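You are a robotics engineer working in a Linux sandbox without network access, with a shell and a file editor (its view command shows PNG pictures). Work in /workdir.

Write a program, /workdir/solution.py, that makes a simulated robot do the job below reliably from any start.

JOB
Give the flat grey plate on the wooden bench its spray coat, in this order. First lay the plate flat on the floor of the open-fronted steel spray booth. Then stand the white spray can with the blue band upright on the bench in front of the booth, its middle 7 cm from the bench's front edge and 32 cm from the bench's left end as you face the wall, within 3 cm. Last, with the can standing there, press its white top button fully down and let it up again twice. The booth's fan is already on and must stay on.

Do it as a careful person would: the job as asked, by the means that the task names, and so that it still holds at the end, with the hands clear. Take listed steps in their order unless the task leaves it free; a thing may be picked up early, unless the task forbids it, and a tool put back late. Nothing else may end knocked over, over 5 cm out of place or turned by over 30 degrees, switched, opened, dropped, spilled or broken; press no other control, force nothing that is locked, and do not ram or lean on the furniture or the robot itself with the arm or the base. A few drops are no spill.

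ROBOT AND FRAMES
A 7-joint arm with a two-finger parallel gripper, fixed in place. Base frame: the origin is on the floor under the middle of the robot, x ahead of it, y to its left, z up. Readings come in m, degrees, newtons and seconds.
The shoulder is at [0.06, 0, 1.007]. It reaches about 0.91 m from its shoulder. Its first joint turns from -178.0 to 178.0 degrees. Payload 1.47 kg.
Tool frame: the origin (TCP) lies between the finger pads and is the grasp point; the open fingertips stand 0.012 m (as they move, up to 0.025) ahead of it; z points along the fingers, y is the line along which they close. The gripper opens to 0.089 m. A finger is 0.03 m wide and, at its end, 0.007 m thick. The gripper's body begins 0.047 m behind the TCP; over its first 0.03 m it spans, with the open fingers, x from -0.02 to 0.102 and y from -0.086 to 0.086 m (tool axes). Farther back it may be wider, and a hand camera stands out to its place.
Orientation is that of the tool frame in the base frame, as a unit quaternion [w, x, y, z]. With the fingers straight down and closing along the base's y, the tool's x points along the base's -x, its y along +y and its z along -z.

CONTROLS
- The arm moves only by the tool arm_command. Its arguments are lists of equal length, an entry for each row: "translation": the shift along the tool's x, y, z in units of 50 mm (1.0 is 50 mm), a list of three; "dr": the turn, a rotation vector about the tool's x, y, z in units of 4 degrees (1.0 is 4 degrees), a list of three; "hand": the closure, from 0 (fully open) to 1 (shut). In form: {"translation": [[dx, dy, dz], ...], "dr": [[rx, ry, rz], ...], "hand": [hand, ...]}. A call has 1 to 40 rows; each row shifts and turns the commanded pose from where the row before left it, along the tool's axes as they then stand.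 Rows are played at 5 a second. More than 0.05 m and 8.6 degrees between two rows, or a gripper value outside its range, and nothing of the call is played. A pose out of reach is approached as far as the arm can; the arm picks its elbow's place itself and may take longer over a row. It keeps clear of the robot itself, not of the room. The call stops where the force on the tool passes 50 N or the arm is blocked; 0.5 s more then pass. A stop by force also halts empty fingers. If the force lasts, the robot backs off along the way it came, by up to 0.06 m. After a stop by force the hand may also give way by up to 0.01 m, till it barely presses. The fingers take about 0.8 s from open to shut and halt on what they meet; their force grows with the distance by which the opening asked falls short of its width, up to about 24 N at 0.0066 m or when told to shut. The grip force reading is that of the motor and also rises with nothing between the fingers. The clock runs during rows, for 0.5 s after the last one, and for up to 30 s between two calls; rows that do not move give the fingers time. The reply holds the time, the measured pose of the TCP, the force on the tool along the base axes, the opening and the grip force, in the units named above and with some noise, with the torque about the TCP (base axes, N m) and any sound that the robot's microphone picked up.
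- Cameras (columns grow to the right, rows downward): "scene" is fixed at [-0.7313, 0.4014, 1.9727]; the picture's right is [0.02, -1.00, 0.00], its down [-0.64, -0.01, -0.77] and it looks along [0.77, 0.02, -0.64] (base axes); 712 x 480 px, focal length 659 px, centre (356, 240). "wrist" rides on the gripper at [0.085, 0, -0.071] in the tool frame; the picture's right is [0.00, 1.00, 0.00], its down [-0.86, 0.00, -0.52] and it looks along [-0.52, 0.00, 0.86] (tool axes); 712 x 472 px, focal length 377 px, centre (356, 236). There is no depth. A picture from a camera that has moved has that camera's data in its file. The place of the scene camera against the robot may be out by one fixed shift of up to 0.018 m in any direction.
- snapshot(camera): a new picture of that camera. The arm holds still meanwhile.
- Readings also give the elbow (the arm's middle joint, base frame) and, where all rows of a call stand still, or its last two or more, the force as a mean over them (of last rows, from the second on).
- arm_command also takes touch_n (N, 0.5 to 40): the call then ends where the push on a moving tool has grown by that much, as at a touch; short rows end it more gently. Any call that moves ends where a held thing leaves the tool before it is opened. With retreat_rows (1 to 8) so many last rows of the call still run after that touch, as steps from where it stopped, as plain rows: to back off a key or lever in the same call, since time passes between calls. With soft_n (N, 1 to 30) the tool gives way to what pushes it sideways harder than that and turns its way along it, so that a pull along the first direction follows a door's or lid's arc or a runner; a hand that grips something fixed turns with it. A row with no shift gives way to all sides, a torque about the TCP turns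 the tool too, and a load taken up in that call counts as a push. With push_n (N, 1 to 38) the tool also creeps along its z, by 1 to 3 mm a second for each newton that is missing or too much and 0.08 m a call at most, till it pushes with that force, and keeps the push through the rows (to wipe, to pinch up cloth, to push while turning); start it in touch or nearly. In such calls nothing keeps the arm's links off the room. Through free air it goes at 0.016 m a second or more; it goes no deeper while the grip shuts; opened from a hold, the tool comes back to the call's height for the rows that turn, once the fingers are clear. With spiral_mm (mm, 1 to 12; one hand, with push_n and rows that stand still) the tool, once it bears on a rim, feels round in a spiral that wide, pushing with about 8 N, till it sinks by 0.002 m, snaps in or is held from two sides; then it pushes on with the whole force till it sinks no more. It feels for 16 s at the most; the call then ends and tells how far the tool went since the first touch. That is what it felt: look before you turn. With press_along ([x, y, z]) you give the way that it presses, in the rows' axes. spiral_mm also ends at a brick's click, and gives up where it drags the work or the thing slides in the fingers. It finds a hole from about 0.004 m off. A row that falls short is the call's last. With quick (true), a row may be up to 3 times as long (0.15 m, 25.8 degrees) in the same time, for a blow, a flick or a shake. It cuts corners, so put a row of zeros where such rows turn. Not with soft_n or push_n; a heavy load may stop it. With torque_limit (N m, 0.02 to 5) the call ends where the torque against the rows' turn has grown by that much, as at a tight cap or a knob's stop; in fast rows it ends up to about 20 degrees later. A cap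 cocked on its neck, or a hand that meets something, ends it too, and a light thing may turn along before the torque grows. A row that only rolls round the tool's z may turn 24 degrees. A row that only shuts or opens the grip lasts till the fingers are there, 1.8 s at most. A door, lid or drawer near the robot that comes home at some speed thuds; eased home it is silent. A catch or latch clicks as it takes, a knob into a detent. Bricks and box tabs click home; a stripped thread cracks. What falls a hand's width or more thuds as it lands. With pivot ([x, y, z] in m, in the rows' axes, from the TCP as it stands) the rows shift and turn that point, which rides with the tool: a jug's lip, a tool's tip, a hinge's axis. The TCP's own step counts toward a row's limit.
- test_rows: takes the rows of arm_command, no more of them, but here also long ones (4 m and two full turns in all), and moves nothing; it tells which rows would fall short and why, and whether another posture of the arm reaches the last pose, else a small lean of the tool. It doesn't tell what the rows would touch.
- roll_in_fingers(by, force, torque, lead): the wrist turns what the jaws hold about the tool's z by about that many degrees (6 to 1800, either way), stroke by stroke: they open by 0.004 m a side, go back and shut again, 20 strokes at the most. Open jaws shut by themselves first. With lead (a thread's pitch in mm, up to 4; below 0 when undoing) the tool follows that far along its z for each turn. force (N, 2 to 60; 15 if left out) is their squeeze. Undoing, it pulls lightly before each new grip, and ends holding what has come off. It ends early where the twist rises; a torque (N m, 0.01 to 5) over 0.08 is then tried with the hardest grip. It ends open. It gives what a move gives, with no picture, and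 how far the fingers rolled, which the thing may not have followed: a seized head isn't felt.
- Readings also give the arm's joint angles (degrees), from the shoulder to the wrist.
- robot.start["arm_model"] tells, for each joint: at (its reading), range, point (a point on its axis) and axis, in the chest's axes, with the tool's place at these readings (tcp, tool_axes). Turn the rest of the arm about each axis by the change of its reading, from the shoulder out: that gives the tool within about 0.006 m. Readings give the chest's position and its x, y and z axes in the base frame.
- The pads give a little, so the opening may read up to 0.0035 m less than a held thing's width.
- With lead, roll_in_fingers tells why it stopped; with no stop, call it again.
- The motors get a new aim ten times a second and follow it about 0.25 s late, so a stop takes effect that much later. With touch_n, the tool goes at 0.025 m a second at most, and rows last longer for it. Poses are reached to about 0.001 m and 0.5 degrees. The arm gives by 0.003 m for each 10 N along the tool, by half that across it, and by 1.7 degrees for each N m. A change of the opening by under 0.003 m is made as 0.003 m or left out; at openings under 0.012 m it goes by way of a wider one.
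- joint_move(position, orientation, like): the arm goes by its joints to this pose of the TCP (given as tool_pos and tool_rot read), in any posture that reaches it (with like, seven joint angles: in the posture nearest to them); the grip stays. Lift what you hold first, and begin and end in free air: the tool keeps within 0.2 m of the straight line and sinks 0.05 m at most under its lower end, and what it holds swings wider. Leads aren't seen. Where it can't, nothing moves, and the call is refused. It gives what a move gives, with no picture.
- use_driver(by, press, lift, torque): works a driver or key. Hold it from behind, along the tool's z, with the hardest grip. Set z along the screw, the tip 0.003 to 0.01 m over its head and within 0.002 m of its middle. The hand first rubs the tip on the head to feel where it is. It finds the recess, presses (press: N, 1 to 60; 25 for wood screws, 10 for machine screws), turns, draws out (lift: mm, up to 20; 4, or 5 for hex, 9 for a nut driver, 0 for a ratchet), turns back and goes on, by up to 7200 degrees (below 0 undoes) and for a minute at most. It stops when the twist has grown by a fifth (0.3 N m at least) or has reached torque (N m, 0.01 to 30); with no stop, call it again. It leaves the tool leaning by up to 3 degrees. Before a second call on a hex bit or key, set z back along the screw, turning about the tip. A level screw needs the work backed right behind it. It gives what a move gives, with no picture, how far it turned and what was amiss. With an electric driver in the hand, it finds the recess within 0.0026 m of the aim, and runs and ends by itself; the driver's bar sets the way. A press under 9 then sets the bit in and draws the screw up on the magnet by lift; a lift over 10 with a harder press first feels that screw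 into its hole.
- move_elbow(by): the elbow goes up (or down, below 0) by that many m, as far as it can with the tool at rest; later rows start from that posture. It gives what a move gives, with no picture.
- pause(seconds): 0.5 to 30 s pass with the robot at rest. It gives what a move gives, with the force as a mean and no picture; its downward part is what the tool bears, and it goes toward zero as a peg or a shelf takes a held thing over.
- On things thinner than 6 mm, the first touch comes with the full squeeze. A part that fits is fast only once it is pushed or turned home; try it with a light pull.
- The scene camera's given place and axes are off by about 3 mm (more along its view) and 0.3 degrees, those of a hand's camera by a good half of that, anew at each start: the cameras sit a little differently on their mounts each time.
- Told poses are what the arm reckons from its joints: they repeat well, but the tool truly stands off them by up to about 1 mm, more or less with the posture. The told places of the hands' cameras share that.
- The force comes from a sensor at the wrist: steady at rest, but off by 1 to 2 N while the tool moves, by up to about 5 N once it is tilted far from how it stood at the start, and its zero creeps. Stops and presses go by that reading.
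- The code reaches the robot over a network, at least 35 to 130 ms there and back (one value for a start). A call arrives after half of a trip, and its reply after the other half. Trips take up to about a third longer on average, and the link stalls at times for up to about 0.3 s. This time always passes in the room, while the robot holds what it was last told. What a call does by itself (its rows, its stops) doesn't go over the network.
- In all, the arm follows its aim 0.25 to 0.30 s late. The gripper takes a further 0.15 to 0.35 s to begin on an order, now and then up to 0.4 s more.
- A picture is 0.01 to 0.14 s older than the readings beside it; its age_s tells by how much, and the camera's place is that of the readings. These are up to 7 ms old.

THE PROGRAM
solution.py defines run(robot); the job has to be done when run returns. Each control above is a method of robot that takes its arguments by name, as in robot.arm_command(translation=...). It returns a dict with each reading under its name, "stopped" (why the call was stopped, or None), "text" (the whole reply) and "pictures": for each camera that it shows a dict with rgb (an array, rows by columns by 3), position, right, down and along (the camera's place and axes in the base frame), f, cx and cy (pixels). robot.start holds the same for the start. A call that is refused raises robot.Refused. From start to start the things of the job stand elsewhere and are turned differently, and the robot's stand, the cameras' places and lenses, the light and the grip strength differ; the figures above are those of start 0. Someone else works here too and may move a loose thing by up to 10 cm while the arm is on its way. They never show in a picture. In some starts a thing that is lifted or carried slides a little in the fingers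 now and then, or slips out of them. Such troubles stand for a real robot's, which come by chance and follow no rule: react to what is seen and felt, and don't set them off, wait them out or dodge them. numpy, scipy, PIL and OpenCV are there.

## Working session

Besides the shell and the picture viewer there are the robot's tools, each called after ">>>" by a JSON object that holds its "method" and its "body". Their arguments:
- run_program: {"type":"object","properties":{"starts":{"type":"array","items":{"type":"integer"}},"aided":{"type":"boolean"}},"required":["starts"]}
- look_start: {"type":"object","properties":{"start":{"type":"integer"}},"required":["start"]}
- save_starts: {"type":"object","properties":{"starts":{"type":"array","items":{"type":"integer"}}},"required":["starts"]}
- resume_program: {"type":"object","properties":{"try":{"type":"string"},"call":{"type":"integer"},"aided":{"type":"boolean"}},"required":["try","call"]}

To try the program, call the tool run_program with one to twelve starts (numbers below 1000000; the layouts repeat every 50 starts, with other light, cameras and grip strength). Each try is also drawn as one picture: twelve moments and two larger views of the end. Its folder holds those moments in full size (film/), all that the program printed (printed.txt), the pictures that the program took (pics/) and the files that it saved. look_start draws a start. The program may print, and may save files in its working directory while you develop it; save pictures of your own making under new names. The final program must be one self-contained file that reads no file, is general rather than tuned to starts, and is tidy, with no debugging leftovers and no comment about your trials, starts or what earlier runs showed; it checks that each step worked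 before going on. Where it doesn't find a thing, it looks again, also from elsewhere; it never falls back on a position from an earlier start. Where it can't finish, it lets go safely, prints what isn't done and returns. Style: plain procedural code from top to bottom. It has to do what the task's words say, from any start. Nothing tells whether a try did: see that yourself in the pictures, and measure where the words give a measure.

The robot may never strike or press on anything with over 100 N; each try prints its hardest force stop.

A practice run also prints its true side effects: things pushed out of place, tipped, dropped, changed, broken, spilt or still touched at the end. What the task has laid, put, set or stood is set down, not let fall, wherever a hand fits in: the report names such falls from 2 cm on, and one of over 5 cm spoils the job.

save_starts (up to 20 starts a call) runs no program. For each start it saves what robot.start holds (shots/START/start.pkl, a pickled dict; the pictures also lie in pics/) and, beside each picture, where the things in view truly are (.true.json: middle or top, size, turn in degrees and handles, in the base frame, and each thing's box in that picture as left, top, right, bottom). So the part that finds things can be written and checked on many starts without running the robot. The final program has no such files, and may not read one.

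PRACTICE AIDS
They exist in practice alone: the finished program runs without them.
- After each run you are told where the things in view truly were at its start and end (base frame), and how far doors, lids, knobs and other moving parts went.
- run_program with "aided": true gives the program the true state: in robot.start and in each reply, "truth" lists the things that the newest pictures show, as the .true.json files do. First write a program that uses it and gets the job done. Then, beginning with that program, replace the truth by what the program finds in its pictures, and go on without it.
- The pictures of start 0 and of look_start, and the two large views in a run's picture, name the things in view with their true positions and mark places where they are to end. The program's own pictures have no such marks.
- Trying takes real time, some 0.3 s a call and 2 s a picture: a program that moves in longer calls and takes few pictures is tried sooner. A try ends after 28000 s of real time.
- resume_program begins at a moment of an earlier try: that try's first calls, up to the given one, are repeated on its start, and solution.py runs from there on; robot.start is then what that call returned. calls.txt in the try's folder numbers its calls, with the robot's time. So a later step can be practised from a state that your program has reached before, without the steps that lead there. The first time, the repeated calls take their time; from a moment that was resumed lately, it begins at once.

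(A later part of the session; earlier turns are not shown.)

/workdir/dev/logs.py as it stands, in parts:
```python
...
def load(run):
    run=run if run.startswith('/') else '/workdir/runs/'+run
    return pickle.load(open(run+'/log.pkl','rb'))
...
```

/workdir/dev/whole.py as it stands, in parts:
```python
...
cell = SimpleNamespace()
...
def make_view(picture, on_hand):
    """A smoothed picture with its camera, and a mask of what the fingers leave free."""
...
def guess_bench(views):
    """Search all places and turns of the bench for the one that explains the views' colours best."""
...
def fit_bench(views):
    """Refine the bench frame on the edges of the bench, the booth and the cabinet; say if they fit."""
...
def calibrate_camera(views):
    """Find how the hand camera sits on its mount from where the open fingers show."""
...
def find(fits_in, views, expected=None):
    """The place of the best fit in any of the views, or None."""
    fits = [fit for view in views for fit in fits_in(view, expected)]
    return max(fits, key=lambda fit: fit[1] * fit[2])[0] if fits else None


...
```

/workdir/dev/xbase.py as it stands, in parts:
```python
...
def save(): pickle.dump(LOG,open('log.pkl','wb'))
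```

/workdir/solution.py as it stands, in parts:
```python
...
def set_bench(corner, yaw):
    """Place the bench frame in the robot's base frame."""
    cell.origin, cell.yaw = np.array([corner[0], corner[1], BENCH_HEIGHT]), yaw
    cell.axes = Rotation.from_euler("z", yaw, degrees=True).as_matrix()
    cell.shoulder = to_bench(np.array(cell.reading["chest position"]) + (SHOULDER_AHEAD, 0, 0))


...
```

```bash
cd /workdir/dev; cat p3_see.py; cat mk.sh dbg.py; ls /workdir /workdir/runs 2>/dev/null | head -80
```

```text
# ---------------------------------------------------------------- pictures

def make_view(picture, on_hand):
    """A smoothed picture with its camera, and a mask of what the fingers leave free."""
    image = cv2.GaussianBlur(np.asarray(picture["rgb"], np.float32), (0, 0), 0.9)
    free = np.pad(np.ones(np.array(image.shape[:2]) - 6, np.float32), 3)
    if on_hand:
        for side in (-1, 1):
            cv2.fillPoly(free, [np.int32(FINGER_OUTLINE * (side, 1) + (picture["cx"], picture["cy"]))], 0)
    return SimpleNamespace(image=image, free=free, on_hand=on_hand, f=picture["f"],
                           centre=np.array([picture["cx"], picture["cy"]]) - 0.5,
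                           place=np.array(picture["position"]),
                           axes=np.array([picture["right"], picture["down"], picture["along"]]))


def look(camera="wrist"):
    return make_view(cell.robot.snapshot(camera=camera)["pictures"][camera], camera == "wrist")


def eye(view):
    return to_bench(view.place + view.on_hand * cell.camera_shift @ view.axes)


def project(view, points):
    local = (points - eye(view)) @ (view.axes @ cell.axes).T
    return view.centre + view.f * local[..., :2] / np.maximum(local[..., 2:], 1e-4)


def sample(image, pixels):
    """The image at a table of pixels; zero outside it."""
    return cv2.remap(image, np.float32(pixels.clip(-99, 9999)), None, cv2.INTER_LINEAR)


def warmth(colours):
    """0 for grey, about 0.6 for wood, below 0 for blue."""
    return 1 - (colours[..., 2] + 4) / (colours[..., 0] + 4)


def box_entry(start, ray, box):
    """How far along the rays they enter a box (infinite where they miss), and through which axis."""
    ray = np.where(np.abs(ray) < 1e-6, 1e-6, ray)
    ends = [[(corner[k] - start[..., k]) / ray[..., k] for corner in box] for k in range(3)]
    near = [np.minimum(*pair) for pair in ends]
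    enter = np.maximum(np.maximum(near[0], near[1]), near[2])
    leave = np.minimum(np.minimum(np.maximum(*ends[0]), np.maximum(*ends[1])), np.maximum(*ends[2]))
    return np.where((enter < leave) & (enter > 0), enter, np.inf), near[1] == enter


def in_sight(view, points):
    """Which of a table of points show in the view, past the fingers, the booth's walls and the cabinet."""
    seen = sample(view.free, project(view, points)) > 0.99
    for box in (*FIXTURES[1:3], BOOTH_ROOF, CABINET):
        seen &= box_entry(eye(view), points - eye(view), box)[0] > 0.97
    return seen


def fit_outline(outline, guess, views, reaches, slack, tint=0):
    """Pull an outline onto the edges in the views.

    outline(values, view) gives points, their tangents and which of them show. reaches are the
    search widths in pixels, slack is how far each value may stray at small cost, and tint
    gives edges of colour that much more weight than edges of brightness.
    Returns the values, the share of the shown points that lie on an edge, and how many show.
    """
    guess, values = np.array(guess, float), np.array(guess, float)

    def misfit(trial):
        parts = [((project(view, outline(trial, view)[0][used]) - edges) * normals).sum(1)
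                 for view, used, edges, normals in matches]
        return np.concatenate(parts + [(trial - guess) / slack])

    for reach in reaches:
        matches, shown_count = [], 0
        for view in views:
            points, tangents, shown = outline(values, view)
            pixels = project(view, points)
            normals = (project(view, points + 1e-3 * tangents) - pixels)[:, ::-1] * (1, -1)
            normals /= np.linalg.norm(normals, axis=1, keepdims=True) + 1e-9
            steps = np.arange(-reach - 2, reach + 3)
            lines = pixels[:, None] + steps[:, None] * normals[:, None]
            strips = sum(sample(view.image, lines + k * normals[:, None, ::-1] * (1, -1)) for k in (-2, 0, 2))
            strips = np.log(strips / 3 + 20)
            strips += tint * (strips - strips.mean(2, keepdims=True))
            slope = np.linalg.norm(strips[:, 2:] - strips[:, :-2], axis=2)
            peak = 1 + (slope[:, 1:-1] * (1 - 0.4 * (steps[2:-2] / reach) ** 2)).argmax(1)
            left, top, right = (slope[np.arange(len(peak)), peak + k] for k in (-1, 0, 1))
            offset = steps[peak + 1] + (0.5 * (right - left) / np.maximum(2 * top - left - right, 1e-6)).clip(-1, 1)
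            used = shown & (top > 0.05) & (top >= left) & (top >= right)
            matches.append((view, used, (pixels + offset[:, None] * normals)[used], normals[used]))
            shown_count += shown.sum()
        values = least_squares(misfit, values, x_scale=slack, loss="cauchy", f_scale=max(1, reach / 6)).x
    on_edge = np.sum(np.abs(misfit(values)[:-len(values)]) < 2)
    return values, on_edge / max(shown_count, 1), shown_count


def line_points(lines, spacing):
    """Points along straight lines, and their tangents."""
    points, tangents = [], []
    for first, last in np.array(lines, float):
        length = np.linalg.norm(last - first)
        count = int(round(length / spacing))
        points.append(first + np.outer((np.arange(count) + 0.5) / count, last - first))
        tangents.append(np.tile((last - first) / length, (count, 1)))
    return np.vstack(points), np.vstack(tangents)


def peaks(scores, places, count, spacing):
    """The indices of the best scores that lie apart from each other."""
    scores, found = scores.copy(), []
    for _ in range(count):
        found.append(scores.argmax())
        scores[np.linalg.norm(places - places[found[-1]], axis=1) < spacing] = -np.inf
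    return found


# ---------------------------------------------------------------- finding the bench

def surface_odds(view, spacing):
    """Rays through a grid of pixels, and the log odds that each shows each kind of surface."""
    rows, columns = np.nonzero(view.free[spacing // 2::spacing, spacing // 2::spacing])
    pixels = np.stack([columns, rows], 1) * spacing + spacing // 2
    colours = cv2.blur(view.image, (5, 5))[pixels[:, 1], pixels[:, 0]]
    warm = warmth(colours)
    looks = np.stack([warm, (colours[:, 1] + 4) / (colours[:, 0] + 4) + 0.45 * warm, colours[:, 0] / 255], 1)
    means, spreads = SURFACE_LOOKS[:, None, :3], SURFACE_LOOKS[:, None, 3:]
    density = np.exp(-0.5 * (((looks - means) / spreads) ** 2).sum(2)) / spreads.prod(2)
    rays = np.c_[(pixels - view.centre) / view.f, np.ones(len(pixels))] @ view.axes
    return rays, np.log(density + 15)


def bench_scores(samples, yaw, shoulders):
    """How well the colours agree with the bench at one yaw, for many places of the shoulder beside it."""
    axes = Rotation.from_euler("z", yaw, degrees=True).as_matrix()
    foot = np.array(cell.reading["chest position"]) * (1, 1, 0) + (SHOULDER_AHEAD, 0, BENCH_HEIGHT)
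    scores = np.zeros(len(shoulders))
    for view, (rays, odds) in samples:
        start, rays = np.float32(shoulders + (view.place - foot) @ axes)[:, None], np.float32(rays @ axes)
        nearest = np.full((len(shoulders), len(rays)), np.inf, np.float32)
        gain = np.broadcast_to(odds[0], nearest.shape)
        for box, front, rest in ((BENCH, 1, 1), (BOOTH, 2, 3), (CABINET, 4, 4), (WALL, 5, 5)):
            distance, by_front = box_entry(start, rays, box)
            gain = np.where(distance < nearest, np.where(by_front, odds[front], odds[rest]), gain)
            nearest = np.minimum(nearest, distance)
        scores += gain.mean(1)
    return [(score, yaw, place, foot - axes @ place) for score, place in zip(scores, shoulders)]


def guess_bench(views):
    """Search all places and turns of the bench for the one that explains the views' colours best."""
    samples = [(view, surface_odds(view, 28)) for view in views]
    places = np.mgrid[0:1.3:0.05, -0.65:-0.1:0.05, 0:1].reshape(3, -1).T
    tops = [max(bench_scores(samples, yaw, places), key=lambda top: top[0]) for yaw in range(0, 360, 6)]
    samples = [(view, surface_odds(view, 12)) for view in views]
    around = np.mgrid[-2:3, -2:3, 0:1].reshape(3, -1).T
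    tops = sorted(tops, key=lambda top: -top[0])[:3]
    for step, turn in ((0.025, 3), (0.012, 1.5), (0.006, 0.7)):
        tops = [max((top for k in range(-2, 3) for top in bench_scores(samples, yaw + k * turn, place + step * around)),
                    key=lambda top: top[0]) for _, yaw, place, _ in tops]
    _, yaw, _, corner = max(tops, key=lambda top: top[0])
    set_bench(corner, yaw)


def fit_bench(views):
    """Refine the bench frame on the edges of the bench, the booth and the cabinet; say if they fit."""
    points, tangents = line_points(FURNITURE_EDGES, 0.012)
    shown = {id(view): in_sight(view, points[None])[0] for view in views}

    def outline(values, view):
        turn = Rotation.from_euler("z", values[2], degrees=True).as_matrix()
        return points @ turn.T + (values[0], values[1], 0), tangents, shown[id(view)]

    (du, dv, turn), share, count = fit_outline(outline, (0, 0, 0), views, (16, 10, 6, 4), np.array([0.03, 0.03, 3]))
    set_bench(cell.origin + cell.axes @ (du, dv, 0), cell.yaw + turn)
    return share > 0.5 and count > 50


def calibrate_camera(views):
    """Find how the hand camera sits on its mount from where the open fingers show."""
    points, tangents = line_points([np.array(line) * (1, side, 1) for line in FINGER_EDGES for side in (-1, 1)], 0.002)

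    def outline(values, view):
        to_room = view.axes @ cell.axes
        local = (points - CAMERA_PLACE) @ CAMERA_AXES.T - values
        return eye(view) + local @ to_room, tangents @ CAMERA_AXES.T @ to_room, np.ones(len(points), bool)

    shift, share, _ = fit_outline(outline, (0, 0, 0), views, (18, 8, 4), np.full(3, 0.003))
    if share > 0.5:
        cell.camera_shift = shift
    return share > 0.5


# ---------------------------------------------------------------- finding the things

def can_outline(can, view):
    """The rims of the button, the neck, the shoulder and the band, and the two flanks of the can.

    A can is [u, v, z, tilt about u, tilt about v]: the place of its foot, were it set upright about its band.
    """
    axes = Rotation.from_rotvec((can[3], can[4], 0), degrees=True).as_matrix().T
    foot = can[:3] + (BAND_LOW + BAND_HIGH) / 2 * ((0, 0, 1) - axes[2])
    toward = axes @ (eye(view) - foot)
    angles = np.arctan2(toward[1], toward[0]) + np.radians(np.arange(0, 360, 10))
    rings = [(BUTTON_TOP - 0.001, BUTTON_RADIUS), (NECK_HEIGHT, NECK_RADIUS),
             (CAN_SHOULDER, CAN_RADIUS), (BAND_LOW, CAN_RADIUS)]
    flank = np.arccos(min(1.0, CAN_RADIUS / np.hypot(*toward[:2])))
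    spots = [(height, radius, angle) for height, radius in rings for angle in angles]
    spots += [(height, CAN_RADIUS, angles[0] + side * flank)
              for height in np.arange(0.02, 0.15, 0.01) for side in (-1, 1)]
    height, radius, angle = np.array(spots).T
    points = np.stack([radius * np.cos(angle), radius * np.sin(angle), height], 1)
    tangents = np.stack([-np.sin(angle), np.cos(angle), 0 * angle], 1)
    tangents[len(rings) * len(angles):] = (0, 0, 1)
    shown = sample(view.free, project(view, foot + points @ axes)[None])[0] > 0.99
    shown &= (height > CAN_SHOULDER - 0.002) | (np.hypot(*toward[:2]) > 2 * CAN_RADIUS)
    for level, width in rings[:3] + [(0.194, BUTTON_RADIUS), (0.1725, 0.0235)]:
        crossing = points + (toward - points) * ((level - height) / (toward[2] - height))[:, None]
        shown &= (level <= height) | (np.hypot(*crossing[:, :2].T) > width - 0.0003)
    return foot + points @ axes, tangents @ axes, shown


def can_at(place, tilt=(0, 0)):
    return np.r_[place[:2], PLATE_HEIGHT / 2, tilt[:2]]


def leans(can):
    return np.hypot(can[3], can[4]) > 4


def fit_can(view, guess):
    """Fit the can's outline; an upright guess stays upright."""
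    reach = int(np.clip(0.005 * view.f / np.linalg.norm(eye(view) - guess[:3] - (0, 0, NECK_HEIGHT)), 4, 12))
    slack = np.array([0.01, 0.01, 0.003 if view.on_hand else 0.0002] + 2 * [6 if leans(guess) else 0.001])
    return fit_outline(can_outline, guess, [view], [2 * reach] * int(leans(guess)) + [reach, reach // 2 + 2, 4], slack)


def can_ring(view, feet, height, radius, angles):
    """The colours on a ring round each of many supposed cans, at angles from the side that faces the camera."""
    angles = np.arctan2(*(eye(view) - feet)[:, 1::-1].T)[:, None] + np.radians(angles)
    ring = np.stack([radius * np.cos(angles), radius * np.sin(angles), np.full(angles.shape, height)], 2)
    return sample(view.image, project(view, feet[:, None] + ring))


def band_scores(view, feet):
    """How well a blue band of the right height shows over each foot."""
    heights = (BAND_LOW - 0.012, BAND_LOW + 0.005, BAND_HIGH - 0.005, BAND_HIGH + 0.01)
    colours = np.array([can_ring(view, feet, height, CAN_RADIUS, np.arange(-60, 61, 15)) for height in heights])
    return (-1, 1, 1, -1) @ (colours[..., 2] > 1.15 * colours[..., :2].max(3) + 4).mean(2)


def neck_scores(view, feet, margin):
    """How well a white neck on a darker shoulder shows over each foot."""
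    around = np.arange(0, 360, 20)
    white = np.minimum(can_ring(view, feet, BUTTON_TOP, 0.003, around),
                       can_ring(view, feet, NECK_HEIGHT, NECK_RADIUS - margin, around))
    dark = can_ring(view, feet, NECK_HEIGHT - margin, NECK_RADIUS + margin, around)
    return np.log((white[..., 2] + 30) / (dark[..., 2] + 30)).mean(1)


def can_fits(view, expected):
    """Good fits for the standing can. It shows by its blue band or its white top, and may lean on an edge."""
    feet = np.mgrid[0:1.3:0.005, -0.03:0.42:0.005, 0.004:1].reshape(3, -1).T
    feet = feet[in_sight(view, (feet + (0, 0, NECK_HEIGHT))[:, None])[:, 0]]
    if not len(feet):
        return []
    band, neck = band_scores(view, feet), neck_scores(view, feet, 0.004)
    guesses = [can_at(feet[k]) for k in peaks(band, feet, 2, 0.03) if band[k] > 0.5]
    guesses += [] if expected is None else [can_at(expected, expected[3:] * leans(expected))]
    tilted = [can_at(guess, 10 * heading(yaw)) for guess in guesses[:1] for yaw in range(0, 360, 45)]
    for k in peaks(neck, feet, 4 * view.on_hand, 0.02):
        nearby = feet[k] + 0.001 * np.mgrid[-6:7, -6:7, 0:1].reshape(3, -1).T
        guesses.append(can_at(nearby[neck_scores(view, nearby, 0.0015).argmax()]))
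    fits = [fit_can(view, guess) for guess in guesses]
    best = max((share for _, share, count in fits if count > 50), default=0)
    if view.on_hand and best < 0.75:
        fits += [(can, share, count) for can, share, count in (fit_can(view, guess) for guess in tilted)
                 if leans(can) and share > best + 0.15 and count > 100]
    return [(can, share, count) for can, share, count in fits
            if share > 0.55 and count > 50 and -0.012 < can[2] < 0.025]


def floor_under(point):
    inside = BOOTH[0][0] < point[0] < BOOTH[1][0] and point[1] > BOOTH[0][1] - 0.02
    return BOOTH_FLOOR if inside else 0.0


def plate_bounds(plate):
    """The least and the greatest u and v of the plate."""
    reach = np.abs(heading(plate[3])) * PLATE_LENGTH / 2 + np.abs(heading(plate[3] + 90)) * PLATE_WIDTH / 2
    return plate[:2] - reach[:2], plate[:2] + reach[:2]


def could_lie(plate):
    """Whether a plate can rest so: on the bench, and not along a booth wall, whose foot passes for a plate's edge."""
    low, high = plate_bounds(plate)
    if floor_under(plate) and min(low[0] - BOOTH[0][0], BOOTH[1][0] - high[0]) < 0.02:
        return False
    return 0 < plate[0] < BENCH[1][0] and plate[1] > 0 and abs(plate[2] - floor_under(plate)) < 0.009


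def plate_outline(plate, view):
    """The four bevelled sides of the plate [u, v, z, yaw], each where it stands out farthest in the view."""
    axes = np.array([heading(plate[3]), heading(plate[3] + 90), (0, 0, 1)])
    corners = np.array([(1, 1, 0), (-1, 1, 0), (-1, -1, 0), (1, -1, 0)]) * (PLATE_LENGTH / 2, PLATE_WIDTH / 2, 0)
    points, tangents = line_points(list(zip(corners, np.roll(corners, -1, 0))), 0.005)
    points, tangents = plate[:3] + points @ axes, tangents @ axes
    inward = np.cross((0, 0, 1), tangents)
    insets = np.array([1, 0, 0, 1]) * PLATE_BEVEL
    heights = np.array([0, PLATE_BEVEL, PLATE_HEIGHT - PLATE_BEVEL, PLATE_HEIGHT])
    toward = eye(view) - points
    outermost = (((toward * inward).sum(1, keepdims=True) - insets) / (toward[:, 2:] - heights)).argmax(1)
    points += insets[outermost, None] * inward + heights[outermost, None] * (0, 0, 1)
    return points, tangents, sample(view.free, project(view, points)[None])[0] > 0.99


def fit_plate(view, guess):
    reach = int(np.clip(0.005 * view.f / np.linalg.norm(eye(view) - guess[:3]), 4, 24))
    slack = np.array([0.01, 0.01, 0.001 if view.on_hand else 0.0002, 5])
    return fit_outline(plate_outline, guess, [view], (reach, reach // 2 + 2, 4), slack, tint=2)


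def plate_fits(view, expected):
    """Good fits for the flat plate as [u, v, z, yaw]: a grey rectangle of its size with four sharp sides."""
    step, middle = 0.0025, np.array([0.65, 0.25, PLATE_HEIGHT / 2])
    points = middle + step * np.stack(np.meshgrid(np.arange(-270, 270), np.arange(-130, 130), [0]), -1)[:, :, 0]
    colours, seen = sample(view.image, project(view, points)), np.float32(in_sight(view, points))
    grey = np.float32(np.interp(warmth(colours), (-0.3, -0.1, 0.4, 0.6), (0, 1, 1, 0.2)) * (colours[..., 0] > 25))
    top_view = np.dstack([np.log(colours + 20), seen, grey])
    length, width = round(PLATE_LENGTH / step), round(PLATE_WIDTH / step)
    if not seen.any():
        return []
    found = []
    for yaw in range(0, 180, 5):
        turn = np.array([heading(yaw)[:2], heading(yaw + 90)[:2]])
        cells = np.argwhere(seen)[::7, ::-1] @ turn.T
        first, size = cells.min(0) - length // 2, np.int32(np.ptp(cells, axis=0)) + length
        turned = cv2.warpAffine(top_view, np.c_[turn, -first], tuple(size.tolist()))
        sides = []
        for axis, span, half in ((0, length, width // 2), (1, width, length // 2)):
            before, after = np.roll(turned, 1, axis), np.roll(turned, -1, axis)
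            jump = (after - before)[..., :3] * (before[..., 3:4] * after[..., 3:4] > 0.99)
            jump = np.linalg.norm(cv2.blur(jump, (span // 2, 1) if axis == 0 else (1, span // 2)), axis=2)
            jump = np.sqrt(np.minimum(jump, 0.5))
            sides += [np.roll(jump, (a * half, b * span // 4), (axis, 1 - axis)) for a in (-1, 1) for b in (-1, 1)]
        score = np.mean(sides, 0) * cv2.blur(turned[..., 4] * turned[..., 3], (length - 4, width - 4))
        row, column = np.unravel_index(score.argmax(), score.shape)
        place = points[0, 0, :2] + step * (first + (column, row)) @ turn
        found.append((score.max(), *place, 0.0, yaw))
    found = np.array(found)
    guesses = [found[k, 1:] for k in peaks(found[:, 0], found[:, 1:] * (1, 1, 0, 0.002), 3, 0.02)]
    guesses += [] if expected is None else [expected]
    fits = [fit_plate(view, np.r_[guess[:2], floor_under(guess), guess[3]]) for guess in guesses]
    return [(plate, share, count) for plate, share, count in fits if share > 0.6 and count > 50 and could_lie(plate)]


def find(fits_in, views, expected=None):
    """The place of the best fit in any of the views, or None."""
    fits = [fit for view in views for fit in fits_in(view, expected)]
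    return max(fits, key=lambda fit: fit[1] * fit[2])[0] if fits else None


def find_clutter(views, belongs):
    """Low walls that cover whatever stands on the open bench, except where belongs(points) holds.

    Something stands at a place if no view shows bare wood through the air above it. Glare is told
    apart by keeping some of the wood's colour and by showing in one view only.
    """
    feet = np.stack(np.meshgrid(np.arange(0.01, 1.27, 0.006), np.arange(0.01, 0.45, 0.006), [0]), -1)[:, :, 0]
    free = belongs(feet)
    for low, high in (BOOTH, FIXTURES[6]):
        free |= (feet[..., 0] > low[0] - 0.02) & (feet[..., 0] < high[0] + 0.02) & (feet[..., 1] > low[1] - 0.01)
    shown = [in_sight(view, feet) for view in views]
    wood = np.median(np.concatenate([warmth(sample(view.image, project(view, feet)))[seen & ~free]
                                     for view, seen in zip(views, shown)]))
    covered, woodiness = np.zeros(free.shape, int), np.zeros(free.shape)
    for view in views:
        for height in (0.03, 0.06, 0.09):
            points = feet + (0, 0, height)
            seen = in_sight(view, points)
            woodiness = np.maximum(woodiness, seen * warmth(sample(view.image, project(view, points))) / wood)
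            covered += seen
    pale = ndimage.binary_opening(~free & (woodiness < 0.68) & (covered >= 3) & np.any(shown, 0), np.ones((2, 2)))
    standing = ndimage.binary_propagation(pale & (woodiness < 0.45) & (covered > 3), mask=pale)
    rows = ndimage.find_objects(ndimage.label(standing, [[0, 0, 0], [1, 1, 1], [0, 0, 0]])[0])
    return [(feet[row][0, 0], feet[row][0, -1] + (0, 0, CLUTTER_HEIGHT - 0.006), 0.006) for row in rows]


#!/bin/sh
cd /workdir/dev
if [ "$1" = final ]; then cat p1_head.py p2_arm.py p3_see.py p4_job.py > ../solution.py; else cat p1_head.py p2_arm.py p3_see.py p4_job.py dbg.py > ../solution.py; fi
python -m pyflakes ../solution.py 2>/dev/null; python -c "import ast;ast.parse(open('../solution.py').read())"


# ---- development wrapper
import pickle, time, traceback
np.set_printoptions(precision=4, suppress=True, linewidth=200)
LOG = []
_f = open('log.txt', 'w')
def say(*a): print(*a, file=_f, flush=True)
class Proxy:
    def __init__(self, robot):
        self.r, self.start, self.Refused = robot, robot.start, robot.Refused
        self.th = {t['name']: t for t in robot.start.get('truth', [])}
        self.n = 0
    def __getattr__(self, name):
        def call(**k):
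            try:
                r = getattr(self.r, name)(**k); self.n += 1
            except self.Refused as e:
                say('REFUSED', name, e, k.get('like'), 'from', cell.reading['joint angles'], 'gap', clearance(np.array([k['like']]), []) if 'like' in k else '')
                raise
            who = '>'.join(f.name for f in traceback.extract_stack()[-6:-1] if f.name not in ('wrapped', 'run', 'job', '<module>'))
            if name == 'snapshot':
                p = dict(r['pictures'][k['camera']])
                LOG.append((who, k['camera'], dict(pictures={k['camera']: p}, truth=r.get('truth', [])), dict(cell.reading, pictures=None, can=getattr(cell, 'can', None), plate=getattr(cell, 'plate', None)),
                            dict(origin=getattr(cell, 'origin', None), axes=getattr(cell, 'axes', None), shift=cell.camera_shift)))
                s = ''
                for t in r.get('truth', []):
                    self.th[t['name']] = t
                    if getattr(cell, 'origin', None) is not None and t['name'][:5] in ('blue ', 'prime', 'box o'):
                        s += f" | {t['name'][:5]} {to_bench(t['centre']).round(3)} yaw {wrap(t['yaw'] - np.degrees(np.arctan2(cell.axes[1, 0], cell.axes[0, 0])), 180):.0f} tilt {t['tilt']}"
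                    if t['name'] == 'spray can button': s += f" btn {t.get('now')}"
                say(f'#{self.n} PIC {len(LOG) - 1} {k["camera"]} {who}{s}')
            else:
                old = cell.reading; cell.reading = r
                pose = tool_pose() if getattr(cell, 'origin', None) is not None else None
                gap = clearance(np.array([r['joint angles']], float), [])[0] if pose is not None else 0
                cell.reading = old
                say(f'#{self.n} {name[:5]} {who} t{r["clock"]} {pose} J{np.int32(r["joint angles"])} F{r["wrist_force"]} M{r["moment"]} g{r["finger_gap"]}/{r["finger_force"]} c{gap:.3f}',
                      ('STOP ' + r['stopped'][:70]) if r['stopped'] else '', 'REACH' if 'out of reach' in r['text'] and name != 'move_elbow' else '',
                      [l for l in r['text'].split('\n') if 'sound' in l.lower() or 'heard' in l.lower()] or '')
            return r
        return call
def _trace(name):
    f = globals()[name]
    def wrapped(*a, **k):
        t = time.process_time(); r = f(*a, **k)
        say(f'   {name} ({time.process_time() - t:.1f}s) ->', (len(r), r[-1][:5] if len(r) else None) if name == 'plan_route' else (len(r), np.min([c[0] for c in r], 0), np.max([c[1] for c in r], 0)) if name == 'find_clutter' and r else [f'{x[0]} {x[1]:.2f} {x[2]}' for x in r] if name.endswith('fits') else str(r).replace('\n', ''))
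        return r
    globals()[name] = wrapped
for _n in ('can_fits', 'plate_fits', 'find_clutter', 'plan_route', 'fit_bench', 'calibrate_camera', 'reach_can', 'reach_plate', 'push_button', 'lift', 'carry'):
    _trace(_n)
_set_down = set_down
def set_down():
    if getattr(cell, 'origin', None) is not None: look()
    _set_down()
job = run
def run(robot):
    p = Proxy(robot)
    try:
        job(p)
    finally:
        if 'spray booth floor' in p.th and getattr(cell, 'origin', None) is not None:
            b = p.th['spray booth floor']
            say('FRAME error at can spot', (to_bench(np.array(b['top']) - 0.29 * heading(b['yaw'] + 90))[:2] - CAN_SPOT) * 1000)
        pickle.dump(LOG, open('log.pkl', 'wb'))
/workdir:
dev
pics
runs
shots
solution.py
start0
summ.py

/workdir/runs:
003_start15
004_start15
005_start0
005_start15
006_start15
007_start0
007_start2
007_start5
008_start2
009_start11
009_start15
009_start19
009_start21
009_start25
009_start4
009_start7
009_start8
010_start1
010_start13
010_start19
010_start21
010_start22
010_start3
010_start6
010_start7
010_start8
010_start9
011_start0
011_start10
011_start11
011_start12
011_start14
011_start15
011_start16
011_start17
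011_start19
011_start2
011_start4
011_start5
012_start12
012_start18
012_start20
012_start23
012_start24
012_start25
012_start26
012_start27
012_start28
012_start29
012_start54
012_start71
013_start12
013_start21
013_start23
013_start24
013_start4
013_start57
013_start62
013_start65
013_start73
013_start74
014_start58
014_start64
014_start70
014_start76
015_start12
016_start15
016_start8
017_start18
017_start2
```

```bash
cd /workdir/runs; ls 018_start106; cat 018_start106/printed.txt; sed -n 120,200p 018_start106/calls.txt | cut -c1-260; ls 018_start106/pics | head -80
```

```text
calls.txt
film
film.png
pics
printed.txt
solution.py
Stopped because the plate could not be brought into the booth. Not done: lay the plate in the booth; stand the can on its spot; press the button twice.
120 152.0 s joint_move
121 152.9 s joint_move
122 153.8 s joint_move
123 154.7 s joint_move
124 155.7 s joint_move
125 156.7 s joint_move
126 157.6 s joint_move
127 158.6 s joint_move
128 159.5 s joint_move
129 160.5 s joint_move
130 161.4 s joint_move
131 162.4 s joint_move
132 163.3 s joint_move
133 164.2 s joint_move
134 165.1 s joint_move
135 166.1 s joint_move
136 167.1 s joint_move
137 168.0 s joint_move
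138 168.9 s joint_move
139 169.4 s arm_command
140 171.4 s arm_command
141 173.4 s arm_command
142 173.5 s snapshot
143 175.7 s joint_move
144 176.6 s joint_move
145 176.7 s snapshot
146 178.3 s arm_command
147 178.4 s snapshot
148 181.1 s arm_command
149 182.4 s arm_command
150 182.5 s snapshot
151 185.2 s arm_command
152 186.5 s arm_command
153 186.6 s snapshot
154 189.3 s arm_command
155 190.6 s arm_command
156 191.9 s arm_command
157 193.9 s joint_move
158 194.0 s snapshot
159 195.5 s arm_command
160 195.6 s snapshot
161 198.7 s arm_command
162 200.0 s arm_command
163 200.1 s snapshot
164 203.0 s arm_command
165 204.2 s arm_command
166 204.3 s snapshot
167 207.0 s arm_command
168 208.3 s arm_command
169 209.5 s arm_command
170 211.3 s joint_move
171 211.4 s snapshot
172 213.0 s arm_command
173 213.1 s snapshot
174 215.8 s arm_command
175 217.0 s arm_command
176 217.1 s snapshot
177 219.8 s arm_command
178 221.0 s arm_command
179 221.1 s snapshot
180 223.8 s arm_command
181 225.1 s arm_command
182 226.3 s arm_command
183 228.1 s joint_move
184 228.2 s snapshot
185 229.8 s arm_command
186 229.8 s snapshot
187 232.7 s arm_command
188 234.0 s arm_command
189 234.1 s snapshot
190 236.7 s arm_command
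191 237.9 s arm_command
192 238.0 s snapshot
193 240.8 s arm_command
194 242.0 s arm_command
195 243.3 s arm_command
196 245.4 s joint_move
197 245.5 s snapshot
198 247.0 s arm_command
199 247.1 s snapshot
200 249.9 s arm_command
000_scene.json
000_scene.png
000_wrist.json
000_wrist.png
001_scene.json
001_scene.png
002_wrist.json
002_wrist.png
009_wrist.json
009_wrist.png
013_wrist.json
013_wrist.png
021_wrist.json
021_wrist.png
024_wrist.json
024_wrist.png
028_wrist.json
028_wrist.png
033_wrist.json
033_wrist.png
035_wrist.json
035_wrist.png
089_wrist.json
089_wrist.png
093_wrist.json
093_wrist.png
096_wrist.json
096_wrist.png
101_wrist.json
101_wrist.png
103_wrist.json
103_wrist.png
107_wrist.json
107_wrist.png
110_wrist.json
110_wrist.png
119_wrist.json
119_wrist.png
121_wrist.json
121_wrist.png
130_wrist.json
130_wrist.png
132_wrist.json
132_wrist.png
135_wrist.json
135_wrist.png
168_wrist.json
168_wrist.png
171_wrist.json
171_wrist.png
173_wrist.json
173_wrist.png
176_wrist.json
176_wrist.png
180_wrist.json
180_wrist.png
185_wrist.json
185_wrist.png
188_wrist.json
188_wrist.png
191_wrist.json
191_wrist.png
194_wrist.json
194_wrist.png
200_wrist.json
200_wrist.png
202_wrist.json
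202_wrist.png
205_wrist.json
205_wrist.png
209_wrist.json
209_wrist.png
214_wrist.json
214_wrist.png
216_wrist.json
216_wrist.png
220_wrist.json
220_wrist.png
223_wrist.json
223_wrist.png
```

```bash
cd /workdir/runs; sed -n 110,175p 018_start119/calls.txt | cut -c1-260; cat 018_start119/printed.txt
```

```text
110 128.2 s arm_command
111 130.3 s arm_command
112 132.1 s arm_command
113 133.5 s pause
114 134.5 s joint_move
115 136.4 s arm_command
116 138.4 s arm_command
117 138.5 s snapshot
118 140.8 s joint_move
119 140.8 s snapshot
120 142.3 s arm_command
121 142.3 s snapshot
122 145.5 s arm_command
123 146.7 s arm_command
124 148.8 s arm_command
125 150.6 s arm_command
126 152.1 s pause
127 153.1 s joint_move
128 153.9 s joint_move
129 155.2 s joint_move
130 157.2 s arm_command
131 159.2 s arm_command
132 159.2 s snapshot
133 161.8 s joint_move
134 161.9 s snapshot
135 163.3 s arm_command
136 163.4 s snapshot
137 165.9 s arm_command
138 167.1 s arm_command
139 167.2 s snapshot
140 169.9 s arm_command
141 171.1 s arm_command
142 171.1 s snapshot
143 173.7 s arm_command
144 174.9 s arm_command
145 176.1 s arm_command
146 178.0 s joint_move
147 178.1 s snapshot
148 179.5 s arm_command
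149 179.5 s snapshot
150 182.2 s arm_command
151 183.4 s arm_command
152 183.4 s snapshot
153 186.1 s arm_command
154 187.3 s arm_command
155 187.3 s snapshot
156 189.9 s arm_command
157 191.1 s arm_command
158 192.3 s arm_command
159 194.3 s joint_move
160 194.3 s snapshot
161 195.8 s arm_command
162 195.8 s snapshot
163 198.4 s arm_command
164 199.6 s arm_command
165 199.7 s snapshot
166 202.2 s arm_command
167 203.4 s arm_command
168 203.4 s snapshot
169 206.1 s arm_command
170 207.2 s arm_command
171 208.4 s arm_command
172 210.2 s joint_move
173 210.2 s snapshot
174 211.7 s arm_command
175 211.7 s snapshot
Stopped because the plate could not be brought into the booth. Not done: lay the plate in the booth; stand the can on its spot; press the button twice.
```

```bash
cd /workdir/runs; python -c "
from PIL import Image
import glob
a=['018_start106/pics/171_wrist.png','018_start106/pics/173_wrist.png']
f=sorted(glob.glob('018_start119/pics/*wrist.png'))
print([x[-13:-10] for x in f[:50]])
a+=[f[30],f[31]]
im=Image.new('RGB',(1424,944))
for i,p in enumerate(a): im.paste(Image.open(p),(712*(i%2),472*(i//2)))
im.save('/workdir/pics/c.png')
"; cat /workdir/dev/fk.sh; cat /workdir/summ.py | head -40; ls /workdir/dev
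```

```text
['000', '002', '008', '011', '016', '020', '023', '032', '034', '089', '093', '097', '099', '104', '107', '111', '124', '126', '128', '139', '141', '144', '157', '159', '161', '164', '168', '173', '176', '179', '182', '188', '190', '193', '197', '202', '204', '208', '211', '217', '219', '222', '225', '231', '233', '236', '240', '245', '247', '251']
#!/bin/bash
export OMP_NUM_THREADS=1 OPENBLAS_NUM_THREADS=1; cd /workdir/dev; python -c "import lib"
python fake.py "$@" $(seq 0 14) > /tmp/f1 2>&1 & sleep 3; python fake.py "$@" $(seq 15 29) > /tmp/f2 2>&1; wait; cat /tmp/f1 /tmp/f2
import json,pickle,glob,sys,os
import numpy as np
for i in sorted(int(x) for x in os.listdir('shots')):
    s=pickle.load(open(f'shots/{i}/start.pkl','rb'))
    th={}
    for c in ['scene','wrist']:
        for t in json.load(open(f'shots/{i}/pics/000_{c}.true.json'))['things']:
            th.setdefault(t['name'],t)
    print('==',i,s['tool_pos'],s['tool_rot'],s['joint angles'],'chest',s['chest position'],'cam',s['pictures']['scene']['position'],s['pictures']['scene']['f'],s['pictures']['wrist']['f'])
    for n,t in th.items():
        print('   ',n,{k:v for k,v in t.items() if k in('centre','top','size','yaw','tilt','foot_top_z')})
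aid1.py
bak
bak2
canov.py
common.py
crop.py
dbg.py
diag.py
emu.py
fake.py
fk.sh
kin0.py
kin1.py
lay.py
lay2.py
lib.py
logs.py
mk.sh
ov.py
p1_head.py
p2_arm.py
p2_old.py
p3_see.py
p4_job.py
sheet.py
sph.py
stats.py
summ.py
t_back.py
t_bench.py
t_can.py
t_can2.py
t_clut.py
t_clut2.py
t_dbg.py
t_fing.py
t_lay.py
t_log.py
t_mover.py
t_ov.py
t_plate.py
t_plate2.py
t_stand.py
t_tilt.py
t_wood.py
whole.py
x_feat.py
x_jm.py
x_ref.py
xbase.py
```

View /workdir/pics/c.png

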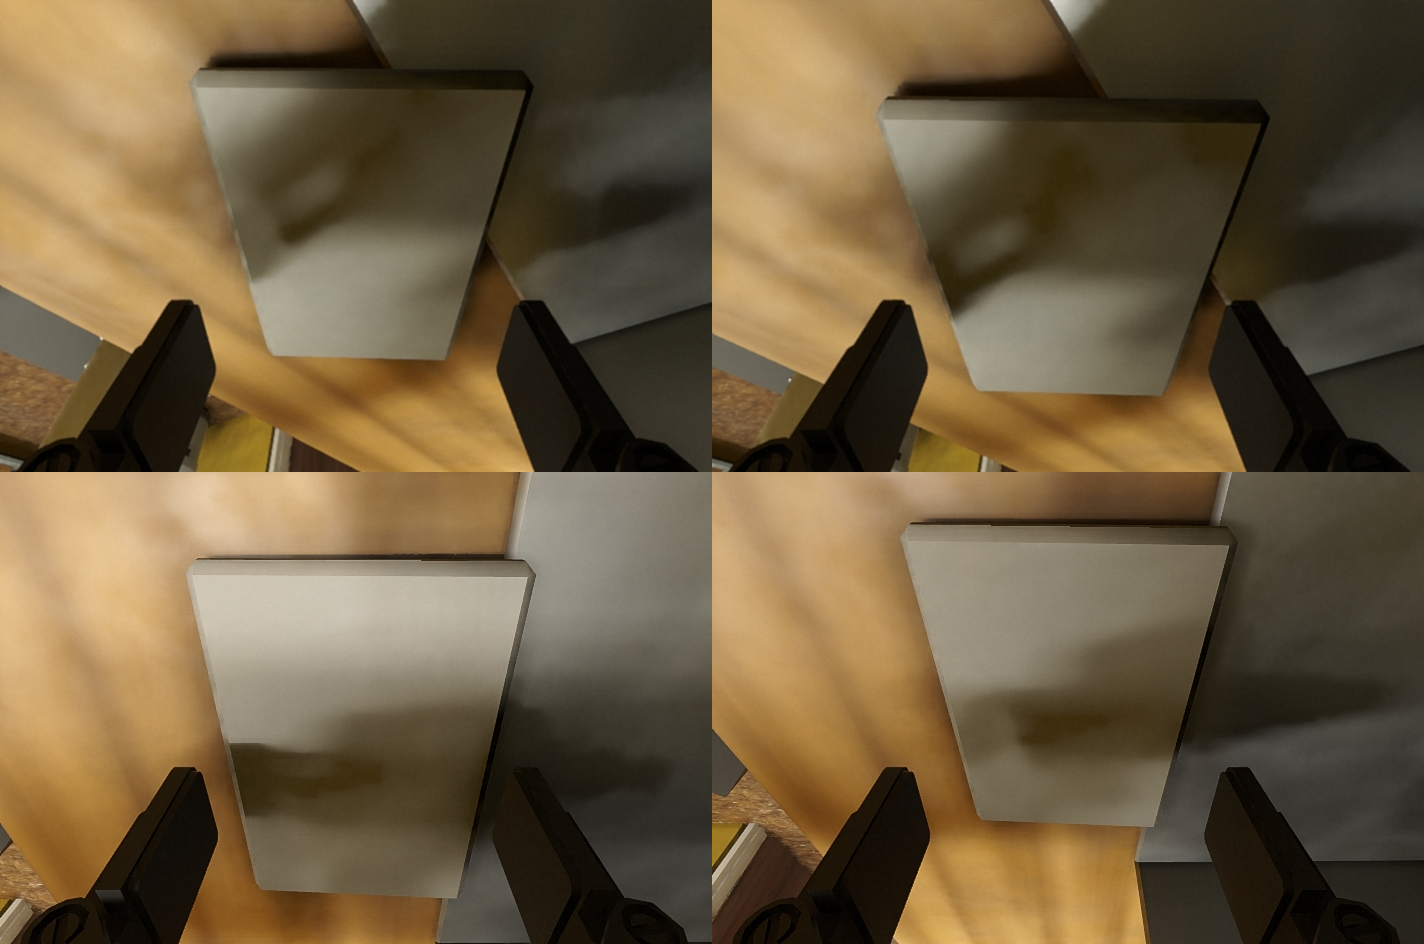

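```bash
cd /workdir/dev; cat lib.py; cat ../runs/018_start106/pics/009_wrist.json; head -12 ../runs/018_start106/calls.txt; grep -h "reach_plate t" ../runs/01[3-7]*/log.txt | grep STOP | head -20 | cut -c1-250
```

```text
import os
_d=os.path.dirname(os.path.abspath(__file__))
_src=''.join(open(_d+'/'+f).read() for f in ('p1_head.py','p2_arm.py','p3_see.py','p4_job.py') if os.path.exists(_d+'/'+f))
open(_d+'/whole.py','w').write(_src)
from whole import *
import whole
cell.camera_shift=np.zeros(3)
cell.refused=[]
{"position": [0.2852, 0.3157, 1.3095], "right": [-0.0008, -1.0, -0.0017], "down": [-0.982, 0.0012, -0.1893], "along": [0.1893, 0.0015, -0.982], "f": 376.8, "cx": 356.0, "cy": 236.0, "age_s": 0.083}1 0.1 s snapshot
2 0.2 s snapshot
3 2.7 s joint_move
4 4.5 s joint_move
5 6.3 s joint_move
6 8.1 s joint_move
7 9.2 s joint_move
8 9.4 s snapshot
9 10.8 s joint_move
10 11.9 s joint_move
11 12.0 s snapshot
12 13.6 s joint_move
```

```bash
cd /workdir/dev; cat > mkres.py <<'E'
"""State for resuming a final-build try: python mkres.py RUN..., writes res_state.py"""
import sys, json, glob
from lib import *
from PIL import Image
out={}
for run_ in sys.argv[1:]:
    d=f'/workdir/runs/{run_}/pics/'
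    def view(p):
        j=json.load(open(p[:-4]+'.json')); j['rgb']=np.array(Image.open(p).convert('RGB')); return make_view(j,'wrist' in p)
    w=sorted(glob.glob(d+'*wrist.png'))
    cell.reading={'chest position':[0,0,1.007]}
    cell.camera_shift=np.zeros(3)
    vs=[view(p) for p in w[1:7]]
    guess_bench([view(d+'001_scene.png'),vs[0]]); print(fit_bench(vs[:1]), calibrate_camera(vs), fit_bench(vs))
    can=find(can_fits,[view(p) for p in w[9:16]])
    plate=find(plate_fits,[view(w[-1]),view(w[-2])])
    print(run_,cell.origin,cell.yaw,can,plate)
    out[run_]=dict(origin=cell.origin.tolist(),yaw=float(cell.yaw),shift=cell.camera_shift.tolist(),can=can.tolist(),plate=plate.tolist())
open('res_state.py','w').write('STATES = '+repr(out)+'\n')
E
python mkres.py 018_start106 018_start119; grep -h "reach_plate>play" ../runs/01[3-7]*/log.txt | grep STOP | head -20 | cut -c1-250
```

```text
True True True
018_start106 [0.28259565 0.57169783 0.9       ] 269.9192579051331 [ 9.05649300e-02  8.49539304e-02  2.36746371e-03  6.32807453e-07
 -7.23473037e-07] [4.55065378e-01 1.50131463e-01 3.38625171e-03 1.40824259e+02]
True True True
018_start119 [-0.16865599  0.56880312  0.9       ] 314.7655153548563 [ 1.89746317e-01  7.45853795e-02  5.81198364e-04 -3.89814301e-06
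 -7.69544000e-06] [ 0.46034882  0.14207329  0.00079042 -0.12945609]
#129 arm_c arrange>lay_plate>reach_plate>play t161.4 [ 0.8424  0.1022  0.0126 21.9267  0.0979] J[-39  28 -15  88   8  64  11] F[0.0, 0.2, 1.4] M[0.0, 0.06, 0.0] g0.0888/0.1 c0.034 STOP stopped in row 12: the force on the tool changed by as much as wa
#135 arm_c arrange>lay_plate>reach_plate>play t163.4 [  0.6447   0.2228   0.0169   3.4407 -19.824 ] J[  3  15  14 105  14  69  52] F[0.1, 0.1, 0.1] M[0.05, -0.01, -0.01] g0.0884/0.1 c0.018 STOP stopped in row 11: the force on the tool changed by as m
#98 arm_c arrange>lay_plate>reach_plate>play t117.1 [  0.5108   0.094    0.0125 208.3093  -0.3143] J[   5  -15    3  142    0   52 -109] F[-0.3, 0.1, 0.7] M[-0.02, -0.06, 0.01] g0.0888/0.2 c0.045 STOP stopped in row 12: the force on the tool changed 
#116 arm_c arrange>lay_plate>reach_plate>play t139.0 [  0.4632   0.1641   0.0157 208.9775   0.018 ] J[  11   -1    1  127    0   53 -105] F[-0.8, 0.0, 1.1] M[-0.03, -0.1, -0.01] g0.0888/0.1 c0.040 STOP stopped in row 13: the force on the tool changed
#109 arm_c arrange>lay_plate>reach_plate>play t125.0 [  0.8301   0.1198   0.0124 -55.6319  -0.1614] J[ 37  14 -41 112  11  57  91] F[-0.1, 0.0, 0.7] M[0.0, 0.0, 0.0] g0.0888/0.1 c0.040 STOP stopped in row 12: the force on the tool changed by as much 
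#110 arm_c arrange>lay_plate>reach_plate>play t130.9 [ 0.8142  0.0537  0.0126 66.4468  0.    ] J[-13  15   1 106   0  58 -33] F[0.1, 0.0, 0.6] M[0.0, -0.01, 0.01] g0.0887/0.0 c0.045 STOP stopped in row 11: the force on the tool changed by as much as 
#112 arm_c arrange>lay_plate>reach_plate>play t136.6 [  0.9818   0.1407   0.0158 -66.9184  -9.9976] J[ 19  38 -36  79  33  69  89] F[-0.2, 0.2, 0.1] M[-0.02, -0.01, -0.01] g0.0889/0.5 c0.032 STOP stopped in row 11: the force on the tool changed by as
#166 arm_c arrange>lay_plate>reach_plate>play t192.7 [  0.4166   0.2707   0.0171 -60.0881   0.2996] J[ 83  25 -34  97  15  63 149] F[0.3, -0.6, 0.2] M[0.06, 0.05, 0.0] g0.0889/0.1 c0.050 STOP stopped in row 11: the force on the tool changed by as muc
#102 arm_c arrange>lay_plate>reach_plate>play t119.8 [ 0.8198  0.046   0.017  23.4635 19.9646] J[-76   7  23 124 -14  30  23] F[0.5, -0.1, 0.2] M[-0.01, 0.06, -0.03] g0.0887/0.3 c0.047 STOP stopped in row 11: the force on the tool changed by as much 
#141 arm_c arrange>lay_plate>reach_plate>play t163.2 [ 0.4513  0.2031  0.0208 21.6402 19.8435] J[ -5   0   1 127 -25  46  82] F[-0.1, 0.1, 1.0] M[-0.01, 0.02, -0.01] g0.0887/0.1 c0.036 STOP stopped in row 12: the force on the tool changed by as much 
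#135 arm_c arrange>lay_plate>reach_plate>play t162.0 [  0.913    0.1086   0.0168 166.0897  19.7688] J[   0   33  -17   79   23   84 -143] F[-0.4, 0.0, 0.9] M[0.01, 0.05, -0.02] g0.0889/0.1 c0.030 STOP stopped in row 11: the force on the tool changed 
#151 arm_c arrange>lay_plate>reach_plate>play t184.6 [  0.8762   0.1036   0.0169 160.6845  19.9954] J[ -21   24   11   92   11   75 -130] F[-0.4, -0.1, 0.7] M[0.02, 0.03, 0.0] g0.0889/0.1 c0.039 STOP stopped in row 12: the force on the tool changed b
#169 arm_c arrange>lay_plate>reach_plate>play t210.2 [  0.807    0.1105   0.0169 143.1368  20.0779] J[ -12   10    4  113   20   63 -116] F[-0.2, 0.0, 0.5] M[-0.01, 0.03, 0.01] g0.0889/0.0 c0.046 STOP stopped in row 11: the force on the tool changed 
#186 arm_c arrange>lay_plate>reach_plate>play t235.3 [  0.7613   0.1112   0.015  138.0043 -10.0561] J[ -3   2  12 123 -12  56 -76] F[-0.7, -0.1, 0.9] M[0.02, -0.06, -0.01] g0.0889/0.1 c0.031 STOP stopped in row 12: the force on the tool changed by as
#102 arm_c arrange>lay_plate>reach_plate>play t126.0 [  0.5127   0.0957   0.0128 208.2611   0.1377] J[  -8  -15   16  141    5   53 -113] F[-0.4, 0.0, 1.7] M[-0.03, 0.0, -0.02] g0.0887/0.2 c0.041 STOP stopped in row 12: the force on the tool changed 
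#110 arm_c arrange>lay_plate>reach_plate>play t131.3 [  0.8316   0.1186   0.0121 -55.464    0.1763] J[ 38  14 -42 112  11  57  91] F[-0.4, 0.0, 0.7] M[0.0, -0.06, 0.01] g0.0887/0.5 c0.040 STOP stopped in row 11: the force on the tool changed by as mu
#134 arm_c arrange>lay_plate>reach_plate>play t153.8 [  1.0682   0.1144   0.0148 150.0088  -9.8608] J[ -37   31  -15   84   -1   61 -109] F[-0.3, 0.0, 0.8] M[0.05, 0.0, 0.0] g0.0888/0.0 c0.021 STOP stopped in row 12: the force on the tool changed by 
#151 arm_c arrange>lay_plate>reach_plate>play t177.3 [  1.0173   0.0965   0.0124 152.817    0.353 ] J[ -42   23  -10   95    5   61 -116] F[0.3, 0.0, 0.0] M[0.05, 0.07, 0.0] g0.0888/0.0 c0.043 STOP stopped in row 11: the force on the tool changed by 
#197 arm_c arrange>lay_plate>reach_plate>play t226.4 [  0.4746   0.0888   0.0147 130.8087  10.163 ] J[ 48 -25 -35 149 -14  43 -16] F[0.3, -0.3, 0.3] M[0.06, 0.12, 0.02] g0.0888/0.5 c0.045 STOP stopped in row 11: the force on the tool changed by as mu
#215 arm_c arrange>lay_plate>reach_plate>play t249.3 [  0.4417   0.1513   0.0165 107.9903   0.0179] J[ 45  -2 -28 127  -1  54   0] F[0.0, 0.2, 0.1] M[-0.02, 0.03, -0.01] g0.0888/0.3 c0.041 STOP stopped in row 9: the force on the tool changed by as mu
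```

```bash
cd /workdir/dev; cat > res.py <<'E'

_state = STATES[RESUME]
_first = {'park_can': park_can, 'take_stock': take_stock}
def get_bearings():
    set_bench(_state['origin'], _state['yaw'])
    cell.camera_shift, cell.can, cell.plate = np.array(_state['shift']), np.array(_state['can']), np.array(_state['plate'])
def park_can(): globals()['park_can'] = _first['park_can']
def take_stock(): globals()['take_stock'] = _first['take_stock']
E
cat > mkr.sh <<'E'
#!/bin/sh
cd /workdir/dev; ./mk.sh; (cat res_state.py; echo "RESUME = '$1'"; cat res.py; echo "$2") >> ../solution.py
E
chmod +x mkr.sh; ./mkr.sh 018_start119 "TRIES = 1"
```

```text
(no output)
```

>>> {"method": "resume_program", "body": {"try": "018_start119", "call": 131, "aided": true}}

```text
start 119: the program ran to its end; ended at 176 s after 13 calls; force stops 0; side effects: none; picture: runs/019_start119/film.png
truly, at the start (base frame, m): primed frame badge middle [0.252, 0.298, 0.904], turned -53.0 degrees; spray booth floor top [0.311, 0.594, 0.904], turned -45.0 degrees; blue spray paint can middle [0.294, 0.28, 1.0], turned 37.0 degrees; paint bench top top [0.506, 0.322, 0.9], turned 45.0 degrees; spray can button middle [0.294, 0.28, 1.104], slid to -0.0 (shut 0.0, open 0.004); spray booth fan switch middle [0.233, 0.402, 1.34], turned to 90.0 degrees (shut 0.0, open 90.0)
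truly, at the end (base frame, m): primed frame badge middle [0.253, 0.345, 0.906], turned -45.0 degrees; spray booth floor top [0.311, 0.594, 0.904], turned -45.0 degrees; blue spray paint can middle [0.018, 0.487, 0.992], turned -174.0 degrees; paint bench top top [0.506, 0.322, 0.9], turned 45.0 degrees; spray can button middle [0.018, 0.487, 1.096], slid to -0.0 (shut 0.0, open 0.004); spray booth fan switch middle [0.233, 0.402, 1.34], turned to 90.0 degrees (shut 0.0, open 90.0)
truly, parts that move: spray can button slides from 0 (shut) to 4 (open) mm: -0 at the start, -0 to -0 on the way, -0 at the end; spray booth fan switch turns from 0 (shut) to 90 (open) degrees: 90 at the start, 90 to 90 on the way, 90 at the end; drying cabinet door turns from 0 (shut) to 110 (open) degrees: 0 at the start, 0 to 0 on the way, 0 at the end
Stopped because the plate could not be brought into the booth. Not done: lay the plate in the booth; stand the can on its spot; press the button twice.
```

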